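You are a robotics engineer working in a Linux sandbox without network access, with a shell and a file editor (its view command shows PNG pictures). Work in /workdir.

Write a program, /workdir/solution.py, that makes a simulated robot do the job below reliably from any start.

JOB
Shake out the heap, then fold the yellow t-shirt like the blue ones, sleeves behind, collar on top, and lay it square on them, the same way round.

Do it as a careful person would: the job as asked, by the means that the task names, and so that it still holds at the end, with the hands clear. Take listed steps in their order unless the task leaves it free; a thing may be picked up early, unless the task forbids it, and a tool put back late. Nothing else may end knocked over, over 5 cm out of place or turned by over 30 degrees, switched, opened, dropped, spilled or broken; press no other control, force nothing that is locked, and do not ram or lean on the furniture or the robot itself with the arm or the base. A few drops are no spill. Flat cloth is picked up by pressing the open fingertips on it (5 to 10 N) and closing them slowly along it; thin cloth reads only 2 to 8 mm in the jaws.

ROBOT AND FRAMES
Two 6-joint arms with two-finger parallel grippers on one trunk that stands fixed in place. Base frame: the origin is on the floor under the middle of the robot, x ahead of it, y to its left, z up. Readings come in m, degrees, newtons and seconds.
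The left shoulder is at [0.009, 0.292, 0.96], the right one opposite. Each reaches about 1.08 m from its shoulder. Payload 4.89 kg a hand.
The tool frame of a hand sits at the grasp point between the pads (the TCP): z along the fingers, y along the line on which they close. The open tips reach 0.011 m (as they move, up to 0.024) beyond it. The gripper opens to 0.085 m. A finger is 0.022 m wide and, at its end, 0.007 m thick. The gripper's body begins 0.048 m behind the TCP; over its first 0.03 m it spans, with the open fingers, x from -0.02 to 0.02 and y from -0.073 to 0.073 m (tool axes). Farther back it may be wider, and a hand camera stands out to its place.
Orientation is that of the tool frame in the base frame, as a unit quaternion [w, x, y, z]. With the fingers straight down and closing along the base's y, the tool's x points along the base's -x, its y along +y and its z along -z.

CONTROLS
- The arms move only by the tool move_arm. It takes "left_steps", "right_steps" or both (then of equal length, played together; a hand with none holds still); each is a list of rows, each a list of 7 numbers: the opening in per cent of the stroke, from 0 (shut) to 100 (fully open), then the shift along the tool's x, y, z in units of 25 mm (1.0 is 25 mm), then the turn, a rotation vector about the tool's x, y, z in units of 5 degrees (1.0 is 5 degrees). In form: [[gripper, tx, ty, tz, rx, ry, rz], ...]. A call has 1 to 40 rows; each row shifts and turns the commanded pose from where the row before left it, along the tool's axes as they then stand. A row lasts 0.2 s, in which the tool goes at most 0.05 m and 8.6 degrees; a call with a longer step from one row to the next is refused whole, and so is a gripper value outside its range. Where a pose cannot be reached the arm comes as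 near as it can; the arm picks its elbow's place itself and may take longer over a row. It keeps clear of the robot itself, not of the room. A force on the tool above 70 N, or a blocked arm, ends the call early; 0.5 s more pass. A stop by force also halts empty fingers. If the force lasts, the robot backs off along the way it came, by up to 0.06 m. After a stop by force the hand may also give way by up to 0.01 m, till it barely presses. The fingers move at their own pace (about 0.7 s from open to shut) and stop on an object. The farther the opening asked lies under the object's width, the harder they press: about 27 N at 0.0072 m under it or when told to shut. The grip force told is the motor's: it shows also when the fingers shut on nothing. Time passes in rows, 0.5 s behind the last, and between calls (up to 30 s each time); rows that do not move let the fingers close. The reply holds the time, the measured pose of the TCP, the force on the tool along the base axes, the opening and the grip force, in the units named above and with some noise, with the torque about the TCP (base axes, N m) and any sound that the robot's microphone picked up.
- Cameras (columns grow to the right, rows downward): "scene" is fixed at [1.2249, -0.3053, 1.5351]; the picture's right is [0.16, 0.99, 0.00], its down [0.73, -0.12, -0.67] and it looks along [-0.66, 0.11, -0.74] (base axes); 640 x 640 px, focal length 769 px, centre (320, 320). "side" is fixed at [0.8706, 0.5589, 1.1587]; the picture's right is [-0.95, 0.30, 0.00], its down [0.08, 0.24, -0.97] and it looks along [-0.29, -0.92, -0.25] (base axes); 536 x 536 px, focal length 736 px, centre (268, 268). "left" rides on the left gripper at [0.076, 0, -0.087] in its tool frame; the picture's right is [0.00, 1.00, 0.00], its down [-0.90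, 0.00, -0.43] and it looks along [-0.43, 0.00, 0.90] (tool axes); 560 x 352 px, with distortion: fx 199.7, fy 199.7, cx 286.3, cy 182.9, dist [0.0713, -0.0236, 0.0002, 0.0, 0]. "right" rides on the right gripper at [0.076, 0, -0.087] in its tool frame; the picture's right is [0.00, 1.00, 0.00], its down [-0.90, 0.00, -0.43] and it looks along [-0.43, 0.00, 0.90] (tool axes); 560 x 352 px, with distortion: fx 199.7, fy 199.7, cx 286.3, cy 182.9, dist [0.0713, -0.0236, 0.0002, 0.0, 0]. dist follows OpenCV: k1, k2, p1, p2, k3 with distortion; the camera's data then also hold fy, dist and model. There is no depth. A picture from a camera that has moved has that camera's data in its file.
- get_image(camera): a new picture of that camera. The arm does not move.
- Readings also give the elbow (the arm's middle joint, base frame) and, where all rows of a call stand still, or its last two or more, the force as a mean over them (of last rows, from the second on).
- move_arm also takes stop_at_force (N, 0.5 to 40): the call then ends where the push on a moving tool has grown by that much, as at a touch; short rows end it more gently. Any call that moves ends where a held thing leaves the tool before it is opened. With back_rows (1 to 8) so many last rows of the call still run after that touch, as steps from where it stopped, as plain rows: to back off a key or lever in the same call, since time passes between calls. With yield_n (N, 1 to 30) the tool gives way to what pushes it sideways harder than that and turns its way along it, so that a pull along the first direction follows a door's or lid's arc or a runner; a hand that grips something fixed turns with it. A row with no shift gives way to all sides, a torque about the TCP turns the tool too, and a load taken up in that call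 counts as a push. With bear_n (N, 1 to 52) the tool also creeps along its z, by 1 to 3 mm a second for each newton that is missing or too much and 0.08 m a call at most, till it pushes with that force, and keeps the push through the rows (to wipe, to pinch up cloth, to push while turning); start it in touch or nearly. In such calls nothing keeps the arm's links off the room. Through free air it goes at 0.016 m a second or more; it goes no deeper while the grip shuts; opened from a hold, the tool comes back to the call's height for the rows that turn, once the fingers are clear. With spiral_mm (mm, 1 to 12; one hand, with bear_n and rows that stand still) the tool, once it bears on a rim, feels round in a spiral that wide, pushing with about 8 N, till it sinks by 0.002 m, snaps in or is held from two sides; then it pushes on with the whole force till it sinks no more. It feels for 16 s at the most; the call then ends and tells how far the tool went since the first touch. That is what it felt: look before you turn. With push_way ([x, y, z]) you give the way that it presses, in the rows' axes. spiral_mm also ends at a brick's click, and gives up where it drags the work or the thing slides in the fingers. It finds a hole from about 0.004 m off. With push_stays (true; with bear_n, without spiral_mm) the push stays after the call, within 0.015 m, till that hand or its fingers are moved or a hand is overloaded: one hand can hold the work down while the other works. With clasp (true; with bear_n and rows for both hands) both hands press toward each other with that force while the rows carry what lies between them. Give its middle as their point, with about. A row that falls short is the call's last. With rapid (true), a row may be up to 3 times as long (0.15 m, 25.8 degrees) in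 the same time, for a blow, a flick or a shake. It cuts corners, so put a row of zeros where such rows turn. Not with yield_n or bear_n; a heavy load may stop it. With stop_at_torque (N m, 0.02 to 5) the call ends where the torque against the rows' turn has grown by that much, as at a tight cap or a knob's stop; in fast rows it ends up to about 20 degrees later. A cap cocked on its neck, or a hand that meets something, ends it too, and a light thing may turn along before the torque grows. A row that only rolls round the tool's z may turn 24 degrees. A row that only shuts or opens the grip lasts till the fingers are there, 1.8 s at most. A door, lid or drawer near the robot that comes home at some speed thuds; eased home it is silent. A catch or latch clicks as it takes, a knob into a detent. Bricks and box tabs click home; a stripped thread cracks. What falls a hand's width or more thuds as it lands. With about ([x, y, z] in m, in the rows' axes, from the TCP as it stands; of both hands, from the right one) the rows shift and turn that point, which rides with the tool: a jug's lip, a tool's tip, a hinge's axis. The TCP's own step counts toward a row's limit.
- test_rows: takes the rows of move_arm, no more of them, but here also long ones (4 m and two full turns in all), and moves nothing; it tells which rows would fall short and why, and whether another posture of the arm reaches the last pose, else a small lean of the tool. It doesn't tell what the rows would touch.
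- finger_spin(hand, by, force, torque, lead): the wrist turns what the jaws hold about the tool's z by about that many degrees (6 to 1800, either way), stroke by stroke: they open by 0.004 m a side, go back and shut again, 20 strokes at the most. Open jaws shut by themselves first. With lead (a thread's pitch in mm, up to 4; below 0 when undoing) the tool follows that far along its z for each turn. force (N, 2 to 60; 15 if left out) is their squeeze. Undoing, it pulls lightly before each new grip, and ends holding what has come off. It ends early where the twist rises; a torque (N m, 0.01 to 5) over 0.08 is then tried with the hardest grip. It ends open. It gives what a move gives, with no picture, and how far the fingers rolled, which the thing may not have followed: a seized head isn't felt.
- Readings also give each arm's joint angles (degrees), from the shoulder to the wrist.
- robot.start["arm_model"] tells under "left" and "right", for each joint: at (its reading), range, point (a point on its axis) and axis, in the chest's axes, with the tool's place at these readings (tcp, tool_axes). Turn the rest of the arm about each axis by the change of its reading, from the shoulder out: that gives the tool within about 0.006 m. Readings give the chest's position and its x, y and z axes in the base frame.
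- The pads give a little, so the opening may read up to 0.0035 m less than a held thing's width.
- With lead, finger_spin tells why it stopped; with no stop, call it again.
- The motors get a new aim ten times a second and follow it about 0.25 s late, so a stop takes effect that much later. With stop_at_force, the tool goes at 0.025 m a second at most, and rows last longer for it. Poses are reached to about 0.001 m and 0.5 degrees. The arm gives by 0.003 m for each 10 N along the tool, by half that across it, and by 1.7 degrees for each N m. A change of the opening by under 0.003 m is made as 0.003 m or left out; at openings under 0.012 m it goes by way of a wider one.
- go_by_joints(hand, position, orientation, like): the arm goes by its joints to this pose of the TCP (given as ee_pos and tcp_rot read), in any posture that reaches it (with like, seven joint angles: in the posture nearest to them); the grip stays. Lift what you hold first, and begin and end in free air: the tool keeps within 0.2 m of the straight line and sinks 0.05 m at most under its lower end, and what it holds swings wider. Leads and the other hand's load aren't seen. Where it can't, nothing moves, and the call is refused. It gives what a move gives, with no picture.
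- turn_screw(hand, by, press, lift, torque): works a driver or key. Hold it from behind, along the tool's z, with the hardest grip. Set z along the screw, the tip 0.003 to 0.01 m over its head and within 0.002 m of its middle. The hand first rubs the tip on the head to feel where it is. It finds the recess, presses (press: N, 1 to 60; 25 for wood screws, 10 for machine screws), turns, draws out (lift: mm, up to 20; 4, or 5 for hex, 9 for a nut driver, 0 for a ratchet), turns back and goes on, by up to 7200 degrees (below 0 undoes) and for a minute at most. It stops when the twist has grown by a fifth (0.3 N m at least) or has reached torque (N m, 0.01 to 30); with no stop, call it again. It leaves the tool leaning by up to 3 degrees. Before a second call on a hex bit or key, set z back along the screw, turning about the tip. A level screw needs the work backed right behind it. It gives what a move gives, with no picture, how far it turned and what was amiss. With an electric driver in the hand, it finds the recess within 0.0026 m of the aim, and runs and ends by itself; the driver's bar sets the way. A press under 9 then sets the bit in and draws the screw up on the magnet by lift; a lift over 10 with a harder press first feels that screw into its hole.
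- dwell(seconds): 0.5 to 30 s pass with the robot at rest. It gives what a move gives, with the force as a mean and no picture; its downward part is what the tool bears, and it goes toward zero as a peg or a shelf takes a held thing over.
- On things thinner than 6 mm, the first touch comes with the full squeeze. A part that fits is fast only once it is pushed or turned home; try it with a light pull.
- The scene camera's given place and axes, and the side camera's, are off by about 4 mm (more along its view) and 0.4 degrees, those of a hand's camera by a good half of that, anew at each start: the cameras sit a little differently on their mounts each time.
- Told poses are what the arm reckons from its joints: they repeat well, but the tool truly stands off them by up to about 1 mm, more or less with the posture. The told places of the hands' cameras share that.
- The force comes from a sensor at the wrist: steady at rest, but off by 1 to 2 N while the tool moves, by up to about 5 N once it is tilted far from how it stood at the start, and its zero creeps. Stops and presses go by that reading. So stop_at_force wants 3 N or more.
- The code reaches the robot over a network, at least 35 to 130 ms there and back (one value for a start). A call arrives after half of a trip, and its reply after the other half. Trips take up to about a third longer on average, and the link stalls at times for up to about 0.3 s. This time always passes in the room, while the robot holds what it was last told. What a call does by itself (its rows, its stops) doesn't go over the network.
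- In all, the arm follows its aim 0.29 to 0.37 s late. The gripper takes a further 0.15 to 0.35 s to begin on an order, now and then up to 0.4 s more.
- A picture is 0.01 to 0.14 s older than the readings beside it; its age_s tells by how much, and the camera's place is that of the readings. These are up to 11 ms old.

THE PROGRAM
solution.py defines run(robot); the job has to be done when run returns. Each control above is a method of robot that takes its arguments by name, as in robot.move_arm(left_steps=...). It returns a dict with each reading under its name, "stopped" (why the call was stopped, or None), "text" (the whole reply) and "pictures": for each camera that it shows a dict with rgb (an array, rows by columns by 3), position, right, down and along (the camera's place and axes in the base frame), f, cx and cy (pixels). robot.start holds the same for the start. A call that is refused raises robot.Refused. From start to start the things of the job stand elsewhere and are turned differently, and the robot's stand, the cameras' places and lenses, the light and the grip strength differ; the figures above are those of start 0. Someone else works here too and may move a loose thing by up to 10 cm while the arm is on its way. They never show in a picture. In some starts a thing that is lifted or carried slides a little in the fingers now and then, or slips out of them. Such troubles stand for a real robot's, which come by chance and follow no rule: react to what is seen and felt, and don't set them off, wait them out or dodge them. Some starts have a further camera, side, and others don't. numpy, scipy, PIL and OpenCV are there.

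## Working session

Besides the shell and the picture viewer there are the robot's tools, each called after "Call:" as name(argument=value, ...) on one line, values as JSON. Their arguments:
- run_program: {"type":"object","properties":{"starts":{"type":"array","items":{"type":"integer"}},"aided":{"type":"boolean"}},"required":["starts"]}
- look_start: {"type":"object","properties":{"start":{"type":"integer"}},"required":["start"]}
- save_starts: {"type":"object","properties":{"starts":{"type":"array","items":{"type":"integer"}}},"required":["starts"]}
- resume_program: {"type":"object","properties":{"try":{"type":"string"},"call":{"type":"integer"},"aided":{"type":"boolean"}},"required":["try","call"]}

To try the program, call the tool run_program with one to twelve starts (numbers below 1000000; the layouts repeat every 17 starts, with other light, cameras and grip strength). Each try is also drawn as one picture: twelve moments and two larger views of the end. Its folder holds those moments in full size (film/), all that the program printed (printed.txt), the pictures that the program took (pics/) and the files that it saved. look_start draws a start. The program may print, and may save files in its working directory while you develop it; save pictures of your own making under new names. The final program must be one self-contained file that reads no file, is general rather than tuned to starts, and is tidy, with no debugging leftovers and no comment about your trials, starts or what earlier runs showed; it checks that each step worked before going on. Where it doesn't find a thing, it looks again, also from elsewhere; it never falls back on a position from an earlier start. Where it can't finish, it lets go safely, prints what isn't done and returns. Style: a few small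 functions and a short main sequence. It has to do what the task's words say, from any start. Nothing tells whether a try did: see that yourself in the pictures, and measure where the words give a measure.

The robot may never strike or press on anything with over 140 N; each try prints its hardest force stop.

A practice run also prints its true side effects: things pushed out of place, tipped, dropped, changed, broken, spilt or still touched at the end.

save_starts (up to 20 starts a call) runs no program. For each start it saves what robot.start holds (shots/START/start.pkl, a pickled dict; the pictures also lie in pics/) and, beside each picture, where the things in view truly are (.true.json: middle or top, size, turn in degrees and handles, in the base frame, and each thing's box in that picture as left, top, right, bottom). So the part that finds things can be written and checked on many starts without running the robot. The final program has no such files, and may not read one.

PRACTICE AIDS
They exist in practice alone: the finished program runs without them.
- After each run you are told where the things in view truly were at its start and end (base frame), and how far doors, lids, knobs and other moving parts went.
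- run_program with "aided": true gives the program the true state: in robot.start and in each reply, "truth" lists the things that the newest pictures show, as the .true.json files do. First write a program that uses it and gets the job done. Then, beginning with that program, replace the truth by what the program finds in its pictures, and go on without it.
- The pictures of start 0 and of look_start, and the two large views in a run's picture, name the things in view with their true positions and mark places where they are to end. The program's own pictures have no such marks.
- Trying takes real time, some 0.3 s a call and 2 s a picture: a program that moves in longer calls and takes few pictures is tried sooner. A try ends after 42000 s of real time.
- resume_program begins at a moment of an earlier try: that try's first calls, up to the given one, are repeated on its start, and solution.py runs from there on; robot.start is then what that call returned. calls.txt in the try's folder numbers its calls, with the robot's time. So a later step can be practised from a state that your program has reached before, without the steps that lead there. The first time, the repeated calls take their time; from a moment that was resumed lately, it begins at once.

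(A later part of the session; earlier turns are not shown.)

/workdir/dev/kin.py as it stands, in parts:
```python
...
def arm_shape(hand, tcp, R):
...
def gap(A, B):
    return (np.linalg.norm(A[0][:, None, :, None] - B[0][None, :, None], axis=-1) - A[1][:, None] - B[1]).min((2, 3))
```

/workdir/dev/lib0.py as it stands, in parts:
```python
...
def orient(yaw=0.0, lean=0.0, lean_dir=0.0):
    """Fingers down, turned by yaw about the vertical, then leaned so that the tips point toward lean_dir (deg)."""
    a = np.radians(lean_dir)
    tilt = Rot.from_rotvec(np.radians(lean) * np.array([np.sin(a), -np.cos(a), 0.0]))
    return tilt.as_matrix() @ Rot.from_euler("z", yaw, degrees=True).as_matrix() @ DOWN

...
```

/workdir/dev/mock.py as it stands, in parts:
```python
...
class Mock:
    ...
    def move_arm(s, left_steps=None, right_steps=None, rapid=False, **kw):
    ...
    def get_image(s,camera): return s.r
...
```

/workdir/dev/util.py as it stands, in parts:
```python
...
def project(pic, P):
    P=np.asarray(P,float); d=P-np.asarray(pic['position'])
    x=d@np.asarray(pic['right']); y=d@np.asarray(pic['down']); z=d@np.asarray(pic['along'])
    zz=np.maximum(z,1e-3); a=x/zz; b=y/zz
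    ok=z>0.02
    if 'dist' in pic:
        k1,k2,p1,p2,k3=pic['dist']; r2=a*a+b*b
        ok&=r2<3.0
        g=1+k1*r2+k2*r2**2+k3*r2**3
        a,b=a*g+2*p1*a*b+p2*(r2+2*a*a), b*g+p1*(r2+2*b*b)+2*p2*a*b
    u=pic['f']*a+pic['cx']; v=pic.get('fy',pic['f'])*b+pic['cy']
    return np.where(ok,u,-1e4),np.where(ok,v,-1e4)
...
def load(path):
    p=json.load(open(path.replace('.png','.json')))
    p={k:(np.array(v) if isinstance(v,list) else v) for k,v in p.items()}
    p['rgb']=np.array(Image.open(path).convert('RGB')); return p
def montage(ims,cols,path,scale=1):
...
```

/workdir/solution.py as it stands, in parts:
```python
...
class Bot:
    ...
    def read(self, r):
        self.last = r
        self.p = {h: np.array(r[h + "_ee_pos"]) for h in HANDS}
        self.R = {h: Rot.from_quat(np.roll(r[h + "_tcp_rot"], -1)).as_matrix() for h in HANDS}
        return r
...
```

```bash
cd /workdir/dev; python3 - <<'E'
from kin import *
from lib0 import orient
leans=np.array([(0,0)]+[(l,d) for l in (10,20,30,40,50,60) for d in range(0,360,15)])
def cands(h,tip,yaw):
    R=np.array([orient(yaw,l,d) for l,d in leans]); A=arm_shape(h,np.asarray(tip)-0.024*R[:,:,2],R)
    ok=A[2]>0.005
    return (A[0][ok],A[1]),leans[ok]
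def best(pl,pr,yl=0,yr=0):
    A,la=cands('left',pl,yl); B,lb=cands('right',pr,yr)
    if not len(la) or not len(lb): return 'reach'
    g=gap(A,B); c=np.where(g>0.02,la[:,0,None]**2+lb[None,:,0]**2,1e9)
    i,j=np.unravel_index(c.argmin(),c.shape)
    return (la[i].tolist(),lb[j].tolist()) if c[i,j]<1e9 else f'gap {g.max():.3f}'
for yr in (0.43,0.33,0.23):
  print('yr',yr)
  for x,z in ((0.2,1.16),(0.24,1.16),(0.28,1.16),(0.32,1.12),(0.36,1.08),(0.4,1.04),(0.6,.86),(0.66,.78),(0.69,.76),(0.72,.76)):
    print('  ',x,z,best([x,yr+0.28,z],[x,yr,z],0,45))
print('narrow')
for y in (0.5,0.43,0.33,0.2):
  print(y,[ (x,best([x,y+0.14,.745],[x,y,.745],-90,90)) for x in (0.28,0.32,0.36,0.6)])
E
```

```text
yr 0.43
   0.2 1.16 ([30, 135], [30, 135])
   0.24 1.16 ([20, 105], [30, 135])
   0.28 1.16 ([20, 75], [20, 105])
   0.32 1.12 ([0, 0], [20, 105])
   0.36 1.08 ([0, 0], [20, 75])
   0.4 1.04 ([0, 0], [20, 45])
   0.6 0.86 ([0, 0], [30, 30])
   0.66 0.78 ([0, 0], [30, 60])
   0.69 0.76 ([0, 0], [40, 45])
   0.72 0.76 ([0, 0], [50, 45])
yr 0.33
   0.2 1.16 ([20, 165], [20, 165])
   0.24 1.16 ([10, 150], [0, 0])
   0.28 1.16 ([0, 0], [10, 90])
   0.32 1.12 ([0, 0], [0, 0])
   0.36 1.08 ([0, 0], [0, 0])
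   0.4 1.04 ([0, 0], [0, 0])
   0.6 0.86 ([0, 0], [10, 0])
   0.66 0.78 ([0, 0], [10, 30])
   0.69 0.76 ([0, 0], [20, 15])
   0.72 0.76 ([0, 0], [20, 30])
yr 0.23
   0.2 1.16 ([30, 180], [0, 0])
   0.24 1.16 ([20, 165], [0, 0])
   0.28 1.16 ([10, 165], [0, 0])
   0.32 1.12 ([0, 0], [0, 0])
   0.36 1.08 ([0, 0], [0, 0])
   0.4 1.04 ([0, 0], [0, 0])
   0.6 0.86 ([0, 0], [0, 0])
   0.66 0.78 ([0, 0], [0, 0])
   0.69 0.76 ([0, 0], [0, 0])
   0.72 0.76 ([0, 0], [10, 0])
narrow
0.5 [(0.28, ([0, 0], [30, 150])), (0.32, ([10, 120], [20, 135])), (0.36, ([0, 0], [20, 105])), (0.6, ([0, 0], [50, 45]))]
0.43 [(0.28, ([10, 135], [20, 165])), (0.32, ([0, 0], [20, 105])), (0.36, ([0, 0], [10, 105])), (0.6, ([0, 0], [30, 30]))]
0.33 [(0.28, ([20, 195], [10, 105])), (0.32, ([10, 120], [10, 120])), (0.36, ([0, 0], [10, 45])), (0.6, ([0, 0], [10, 15]))]
0.2 [(0.28, ([10, 180], [0, 0])), (0.32, ([10, 165], [0, 0])), (0.36, ([0, 0], [0, 0])), (0.6, ([0, 0], [0, 0]))]
```

```bash
cd /workdir/dev
cat > core.py <<'E'
"""Shake out the yellow t-shirt, fold it like the blue ones and lay it on them."""
import cv2
import numpy as np
from scipy.spatial.transform import Rotation

HANDS = ("left", "right")
SHOULDER = {"left": np.array([0.06, 0.42, 0.96]), "right": np.array([0.06, -0.42, 0.96])}
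PARK = {"left": (0.45, 0.80, 1.10), "right": (0.45, -0.35, 1.10)}
UP = np.array([0.0, 0.0, 1.0])
STROKE = 0.085          # widest opening of the jaws
TIP = 0.024             # from the TCP to the ends of the shut fingers
TABLE = 0.739           # height of the table top
LEANS = np.array([(a, b) for a in range(-60, 61, 6) for b in range(-60, 61, 6) if np.hypot(a, b) <= 60], float)


class Trouble(Exception):
    """A step did not work out."""


# ---------------------------------------------------------------- geometry

def unit(v):
    return v / np.maximum(np.linalg.norm(v, axis=-1, keepdims=True), 1e-9)


def heading(v):
    return np.degrees(np.arctan2(v[1], v[0]))


def toward(degrees):
    return np.stack([np.cos(np.radians(degrees)), np.sin(np.radians(degrees))], -1)


def left_of(v):
    return np.array([-v[1], v[0]])


def wrap(degrees, period=360.0):
    return (degrees + period / 2) % period - period / 2


def above(xy, height):
    return np.array([xy[0], xy[1], TABLE + height])


def tool_axes(yaw, lean):
    """Fingers down, turned by yaw, with their tips swung by lean (degrees toward x and y)."""
    yaw, lean = np.atleast_1d(yaw), np.atleast_2d(lean)
    turn = Rotation.from_rotvec(yaw[:, None] * UP, degrees=True)
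    swing = Rotation.from_rotvec(np.c_[lean[:, 1], -lean[:, 0], 0 * lean[:, 0]], degrees=True)
    return (swing * turn).as_matrix() @ np.diag([-1.0, 1.0, -1.0])


def yaw_and_lean(axes):
    z = axes[:, 2]
    lean = unit(z[:2]) * np.degrees(np.arccos(np.clip(-z[2], -1, 1)))
    return heading(-(tool_axes(0.0, lean)[0] @ np.diag([-1.0, 1.0, -1.0])).T @ axes[:, 0]), lean


# ---------------------------------------------------------------- arms

def arm_shape(hand, tip, yaw, lean):
    """Balls that enclose the arm in each of the given postures, and how far each is from the arm's limits."""
    axes = tool_axes(yaw, lean)
    side, base, z = (1 if hand == "left" else -1), SHOULDER[hand], axes[:, :, 2]
    tcp = tip - TIP * z
    wrist = tcp - 0.242 * z
    radius = np.linalg.norm((wrist - base)[:, :2], axis=1)
    swing = heading((wrist - base).T) + side * np.degrees(np.arcsin(np.minimum(1, 0.134 / radius)))
    inward = side * np.cross(np.c_[toward(swing), 0 * swing], UP)
    knuckle = wrist - 0.1 * unit(side * np.cross(inward, z))
    fore = knuckle - 0.134 * inward
    span = np.linalg.norm(fore - base, axis=1, keepdims=True)
    way = (fore - base) / span
    along = np.minimum((span ** 2 + 0.425 ** 2 - 0.392 ** 2) / (2 * span), 0.425)
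    elbow = base + along * way + np.sqrt(0.425 ** 2 - along ** 2) * side * np.cross(inward, way)
    links = [(base + 0.07 * inward, base + 0.15 * inward, 2, 0.065), (base + 0.138 * inward, elbow + 0.138 * inward, 7, 0.06),
             (elbow, fore, 6, 0.05), (fore, knuckle, 3, 0.05), (1.4 * knuckle - 0.4 * wrist, wrist, 3, 0.05),
             (wrist - 0.05 * z, tcp - 0.08 * z, 5, 0.048), (tcp - 0.03 * z, tcp + axes @ [0.076, 0, -0.087], 2, 0.03)]
    balls = np.stack([np.c_[a + t * (b - a), 0 * swing + size] for a, b, n, size in links for t in np.linspace(0, 1, n)], 1)
    roll = np.abs(wrap(heading(-axes[:, :, 0].T) - swing))
    return balls, np.minimum.reduce([0.811 - span[:, 0], radius - 0.28, (150 - roll) / 500])


def best_postures(options):
    """The cheapest pair of postures that both arms reach clear of each other.

    options[hand] is (tip, yaws, leans, costs); gives {hand: (yaw, lean)} and whether that pair is feasible."""
    balls, cost = {}, {}
    for hand, (tip, yaws, leans, costs) in options.items():
        balls[hand], slack = arm_shape(hand, tip, yaws, leans)
        cost[hand] = costs + np.where(slack < 0, 1e6 - 1e7 * slack, 0)
    total = cost["left"][:, None] + cost["right"]
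    order = np.argsort(total, axis=None)[:6000]
    best, best_cost = None, np.inf
    for chunk in np.split(order, [1, 30, 200, 600, 1500, 3000]):
        if len(chunk) == 0 or total.flat[chunk[0]] >= best_cost:
            break
        i, j = np.unravel_index(chunk, total.shape)
        a, b = balls["left"][i][:, :, None], balls["right"][j][:, None]
        gap = (np.linalg.norm(a[..., :3] - b[..., :3], axis=-1) - a[..., 3] - b[..., 3]).min((1, 2)) - 0.02
        costs = total[i, j] + np.where(gap < 0, 1e6 - 1e7 * gap, 0)
        if costs.min() < best_cost:
            best, best_cost = dict(left=i[costs.argmin()], right=j[costs.argmin()]), costs.min()
    return {h: (options[h][1][k], options[h][2][k]) for h, k in best.items()}, best_cost < 1e6


def with_reachable_leans(poses, free):
    """The poses, with the hands named in free leaned as little off their wish as reach and clearance allow."""
    for choices in (LEANS[:0], LEANS):
        options = {}
        for hand, pose in poses.items():
            leans = np.vstack([pose["lean"], choices if hand in free else choices[:0]])
            options[hand] = pose["at"], np.full(len(leans), pose["yaw"]), leans, ((leans - pose["lean"]) ** 2).sum(1)
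        found, feasible = best_postures(options)
        if feasible:
            break
    return {hand: dict(pose, lean=found[hand][1]) for hand, pose in poses.items()}


def blend(a, b, t):
    return {h: {key: a[h][key] + t * (b[h][key] - a[h][key]) for key in a[h]} for h in HANDS}


def tcp_pose(pose):
    axes = tool_axes(pose["yaw"], pose["lean"])[0]
    return pose["at"] - TIP * axes[:, 2], axes


def row_between(a, b):
    (p, r), (q, s) = tcp_pose(a), tcp_pose(b)
    turn = Rotation.from_matrix(r.T @ s).as_rotvec(degrees=True)
    return [float(v) for v in (np.clip(100 * b["grip"] / STROKE, 0, 100), *(r.T @ (q - p) / 0.025), *(turn / 5))]


def rows_needed(a, b, step, turn):
    rows = np.array([row_between(a[h], b[h]) for h in HANDS])
    most = max(np.linalg.norm(rows[:, 1:4], axis=1).max() * 0.025 / step, np.linalg.norm(rows[:, 4:], axis=1).max() * 5 / turn)
    return max(1, int(np.ceil(most)))


class Arms:
    """Both arms. A pose holds at (the fingertips' place), yaw, lean and grip (the opening)."""

    def __init__(self, robot):
        self.robot, self.reply = robot, robot.start
        self.pose = {h: dict(self.measured(h), grip=min(STROKE, robot.start[h + "_width"])) for h in HANDS}

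    def measured(self, hand):
        axes = Rotation.from_quat(np.roll(self.reply[hand + "_tcp_rot"], -1)).as_matrix()
        yaw, lean = yaw_and_lean(axes)
        return dict(at=self.reply[hand + "_ee_pos"] + TIP * axes[:, 2], yaw=yaw, lean=lean)

    def at(self, hand):
        return self.pose[hand]["at"].copy()

    def force(self, hand):
        return np.array(self.reply[hand + "_ft_force"])

    def holds(self, hand):
        return 0.0012 < self.reply[hand + "_width"] < 0.035

    def plan(self, stops, scale):
        """The poses of both hands after each row."""
        path = [self.pose]
        for stop in stops:
            start, free = path[-1], [h for h in HANDS if h in stop and not stop.get("rigid")]
            goal = {h: dict(start[h], **{k: np.array(v, float) for k, v in stop.get(h, {}).items()}) for h in HANDS}
            goal = with_reachable_leans(goal, free)
            if not stop.get("ramp"):
                start = {h: dict(start[h], grip=goal[h]["grip"]) for h in HANDS}
            count = max(stop.get("rows", 1), rows_needed(start, goal, scale * stop.get("step", 0.046), scale * 7.8))
            for k in range(1, count + 1):
                last, pose = path[-1], with_reachable_leans(blend(start, goal, k / count), free)
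                parts = rows_needed(last, pose, scale * 0.049, scale * 8.4)
                path += [blend(last, pose, i / parts) for i in range(1, parts + 1)]
        return path

    def move(self, *stops, **options):
        """Go through the stops: each gives what changes for each hand, and perhaps rows, step, ramp or rigid."""
        path = self.plan(stops, 3 if options.get("rapid") else 1)
        hands = [h for h in HANDS if any(h in stop for stop in stops)]
        for first in range(0, len(path) - 1, 40):
            part = path[first:first + 41]
            rows = {h + "_steps": [row_between(a[h], b[h]) for a, b in zip(part, part[1:])] for h in hands}
            self.reply = self.robot.move_arm(**rows, **options)
            self.pose, astray = dict(part[-1]), False
            for hand in hands:
                wanted, seen = self.pose[hand], self.measured(hand)
                miss = np.linalg.norm(seen["at"] - wanted["at"])
                if miss > 0.002 or "bear_n" in options:
                    self.pose[hand] = dict(wanted, at=seen["at"] - 0.0003 * self.force(hand) * ("bear_n" in options))
                if abs(wrap(seen["yaw"] - wanted["yaw"])) + np.linalg.norm(seen["lean"] - wanted["lean"]) > 2:
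                    self.pose[hand] = dict(self.pose[hand], yaw=seen["yaw"], lean=seen["lean"])
                astray |= miss > 0.025
            log_move(self, len(part) - 1)  # DEV
            if "stop_at_force" in options and self.reply["stopped"]:
                return
            if astray or self.reply["stopped"]:
                raise Trouble(self.reply["stopped"] or "an arm fell short of its goal")

    def picture(self, camera):
        reply = self.robot.get_image(camera=camera)
        log_picture(reply, camera)  # DEV
        return reply["pictures"][camera]

E
cat > vision.py <<'E'

# ---------------------------------------------------------------- seeing

CELL = 0.002
CORNER = np.array([0.1, -0.7])
GRID = CORNER + CELL * np.moveaxis(np.mgrid[:500, :1050], 0, -1).astype(np.float32)


def cell_of(xy):
    index = np.rint((np.asarray(xy) - CORNER) / CELL).astype(int)
    return np.clip(index[..., 0], 0, GRID.shape[0] - 1), np.clip(index[..., 1], 0, GRID.shape[1] - 1)


def disc(radius):
    size = 2 * int(round(radius / CELL)) + 1
    return cv2.getStructuringElement(cv2.MORPH_ELLIPSE, (size, size))


def morph(mask, operation, radius):
    return cv2.morphologyEx(mask.astype(np.uint8), operation, disc(radius)) > 0


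def from_above(picture, height):
    """The picture laid on the grid at that height over the table, and where the view is not hidden by the own fingers."""
    offset = np.dstack([GRID, np.full(GRID.shape[:2], TABLE + height)]) - picture["position"]
    x, y, z = (offset @ picture[axis] for axis in ("right", "down", "along"))
    x, y = x / np.maximum(z, 0.01), y / np.maximum(z, 0.01)
    r2 = np.minimum(x * x + y * y, 3.0)
    k1, k2, p1, p2, k3 = picture.get("dist", np.zeros(5))
    gain = 1 + r2 * (k1 + r2 * (k2 + r2 * k3))
    u = picture["f"] * (x * gain + 2 * p1 * x * y + p2 * (r2 + 2 * x * x)) + picture["cx"]
    v = picture.get("fy", picture["f"]) * (y * gain + p1 * (r2 + 2 * y * y) + 2 * p2 * x * y) + picture["cy"]
    rows, columns = picture["rgb"].shape[:2]
    seen = (z > 0.01) & (u > 1) & (u < columns - 2) & (v > 1) & (v < rows - 2)
    if "dist" in picture:
        seen &= (y < 0.12) | ((np.abs(x) < 0.3) & (y < 0.65))
    rgb = cv2.remap(picture["rgb"], u.astype(np.float32), v.astype(np.float32), cv2.INTER_LINEAR)
    return rgb.astype(np.float32), seen


def colours(rgb):
    """Masks of the yellow, red, green and blue cells."""
    r, g, b = np.moveaxis(rgb, -1, 0)
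    top = rgb.max(-1) + 12
    return dict(yellow=((np.minimum(r, g) - b) / top > 0.2) & (r > 0.97 * g) & (g > 0.55 * r),
                red=((r - g) / top > 0.36) & ((r - b) / top > 0.4),
                green=((g - r) / top > 0.15) & ((g - b) / top > 0.2),
                blue=((b - r) / top > 0.38) & (g > r))


def pieces(mask, least):
    """The connected parts of at least that area, filled, the largest first."""
    contours, _ = cv2.findContours(mask.astype(np.uint8), cv2.RETR_EXTERNAL, cv2.CHAIN_APPROX_NONE)
    contours = sorted((c for c in contours if cv2.contourArea(c) * CELL ** 2 > least), key=cv2.contourArea, reverse=True)
    return [cv2.drawContours(np.zeros(mask.shape, np.uint8), [c], 0, 1, -1) > 0 for c in contours]


def shirt_in(picture, height=0.003):
    """The cells that the shirt covers in this picture, those of its print, and the cells that the picture shows."""
    rgb, seen = from_above(picture, height)
    colour = {name: mask & seen for name, mask in colours(rgb).items()}
    cloth = morph(colour["yellow"] | colour["red"] | colour["green"], cv2.MORPH_CLOSE, 0.004)
    shirt = np.zeros_like(seen)
    for piece in pieces(cloth, 0.002):
        if colour["yellow"][piece].mean() > 0.6 and colour["green"][piece].mean() < 0.08:
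            shirt |= piece
    return shirt, shirt & colour["red"], seen


def footprint(pictures, height=0.003):
    """The cells that are shirt in every picture that shows them; high parts, which shift from view to view, drop out."""
    views = [shirt_in(picture, height) for picture in pictures]
    somewhere = np.any([shirt for shirt, _, _ in views], 0)
    found = pieces(somewhere & np.all([shirt | ~seen for shirt, _, seen in views], 0), 0.008)
    return found[0] if found else None


def outline(mask):
    """Points one cell apart round the mask, counter-clockwise."""
    contour = max(cv2.findContours(mask.astype(np.uint8), cv2.RETR_EXTERNAL, cv2.CHAIN_APPROX_NONE)[0], key=len)
    points = CORNER + CELL * contour[:, 0, ::-1]
    if np.sum(points[:, 0] * np.roll(points[:, 1], -1) - points[:, 1] * np.roll(points[:, 0], -1)) < 0:
        points = points[::-1]
    points = sum(np.roll(points, k, 0) for k in (-1, 0, 1)) / 3
    run = np.r_[0, np.cumsum(np.linalg.norm(np.diff(points, axis=0), axis=1))]
    marks = np.arange(0, run[-1], CELL)
    return np.c_[np.interp(marks, run, points[:, 0]), np.interp(marks, run, points[:, 1])]


def corners_of(mask):
    """The outline's outer corners: place, direction into the cloth, and likeness (0 to 1) to a sewn right angle."""
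    points = outline(mask)
    def edge(near, far):
        return unit(np.roll(points, -far, 0) - np.roll(points, -near, 0))
    def turning(near, far):
        return wrap(heading(edge(near, far).T) - heading(edge(-far, -near).T))
    wide, close = turning(3, 15), turning(1, 6)
    sharp = turning(0, 8)
    found = []
    for k in np.flatnonzero((sharp > 40) & np.all([sharp >= np.roll(sharp, s) for s in range(-8, 9)], 0)):
        likeness = np.exp(-((wide[k] - 90) / 30) ** 2 - ((close[k] - 75) / 45) ** 2)
        found.append(dict(at=points[k], inward=unit(edge(3, 15)[k] - edge(-15, -3)[k]), likeness=likeness))
    return found


def cover(mask, origin, along, u, v):
    """The share of a rectangle (ranges u along the direction and v to its left) that the mask covers."""
    a, b = np.meshgrid(np.arange(*u, 0.004), np.arange(*v, 0.004))
    return mask[cell_of(origin + a[..., None] * along + b[..., None] * left_of(along))].mean()


def find_hem(mask):
    """The two corners of a hem that lies out straight, and the direction from it toward the collar; or None."""
    best, best_score = None, 0.75
    corners = corners_of(mask)
    for a in corners:
        for b in corners:
            width = np.linalg.norm(a["at"] - b["at"])
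            if 0.27 < width < 0.345:
                middle, along, half = (a["at"] + b["at"]) / 2, left_of(unit(b["at"] - a["at"])), width / 2
                inside = cover(mask, middle, along, (0.012, 0.07), (0.012 - half, half - 0.01))
                beside = [cover(mask, middle, along, (0, 0.06), (s * (half + 0.028) - 0.01, s * (half + 0.028) + 0.01)) for s in (1, -1)]
                score = inside - cover(mask, middle, along, (-0.045, -0.022), (-half, half)) - np.mean(beside)
                if score > best_score:
                    best, best_score = (a["at"], b["at"], along), score
    return best

E
python3 - <<'E'
import glob,json
exec(open('/workdir/dev/core.py').read()); exec(open('/workdir/dev/vision.py').read())
import util, time
def show(mask,rgb,c,half=0.18,sc=2,marks=()):
    im=rgb.astype(np.uint8).copy()
    im=cv2.resize(im,None,fx=sc,fy=sc,interpolation=cv2.INTER_CUBIC)
    P=lambda p:(int(((p[1]-CORNER[1])/CELL+.5)*sc),int(((p[0]-CORNER[0])/CELL+.5)*sc))
    for p in outline(mask): cv2.circle(im,P(p),0,(255,0,0),-1)
    for k in corners_of(mask):
        cv2.line(im,P(k['at']),P(k['at']+0.02*k['inward']),(0,0,255),1)
    a,b=P(np.array(c[:2])-half); n=int(2*half/CELL*sc)
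    out=np.ascontiguousarray(im[b:b+n,a:a+n][::-1,::-1])
    for k in corners_of(mask):
        q=P(k['at']); cv2.putText(out,f"{k['likeness']:.2f}",(n-(q[0]-a),n-(q[1]-b)),0,0.4,(255,0,255),1)
    return out
ims=[]
for s in [0,1,2,4,5,7,8,9,10,12,15,16]:
    th=[t for t in json.load(open(f'/workdir/runs/004_start{s}/truth.json')) if 'yellow' in t['name']][0]; c=th['centre']
    pics=[util.load(f) for f in sorted(glob.glob(f'/workdir/runs/004_start{s}/pics/*_right.png'))[2:5]]
    t=time.time(); m=footprint(pics); dt=time.time()-t
    ims.append(show(m,from_above(pics[0],0.003)[0],c,0.17))
print(dt)
util.montage(ims,4,'/tmp/a.png')
for s in (0,7,2):
    p=util.load(sorted(glob.glob(f'/workdir/runs/003_start{s}/pics/*_left.png'))[-1]); m=footprint([p]); print(find_hem(m), shirt_in(p)[1].sum())
print(yaw_and_lean(tool_axes(37.,[10,-20])[0]))
E
```

```text
0.17954158782958984
(array([0.66477498, 0.16610832]), array([0.66527733, 0.48005601]), array([-0.99999872,  0.00160009])) 180
(array([0.60184655, 0.13717989]), array([0.59536915, 0.45042057]), array([-0.99978626, -0.02067426])) 114
(array([0.2992276, 0.2607724]), array([0.60869328, 0.29407984]), array([-0.10701084,  0.99425785])) 0
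(np.float64(37.0), array([ 10., -20.]))
```

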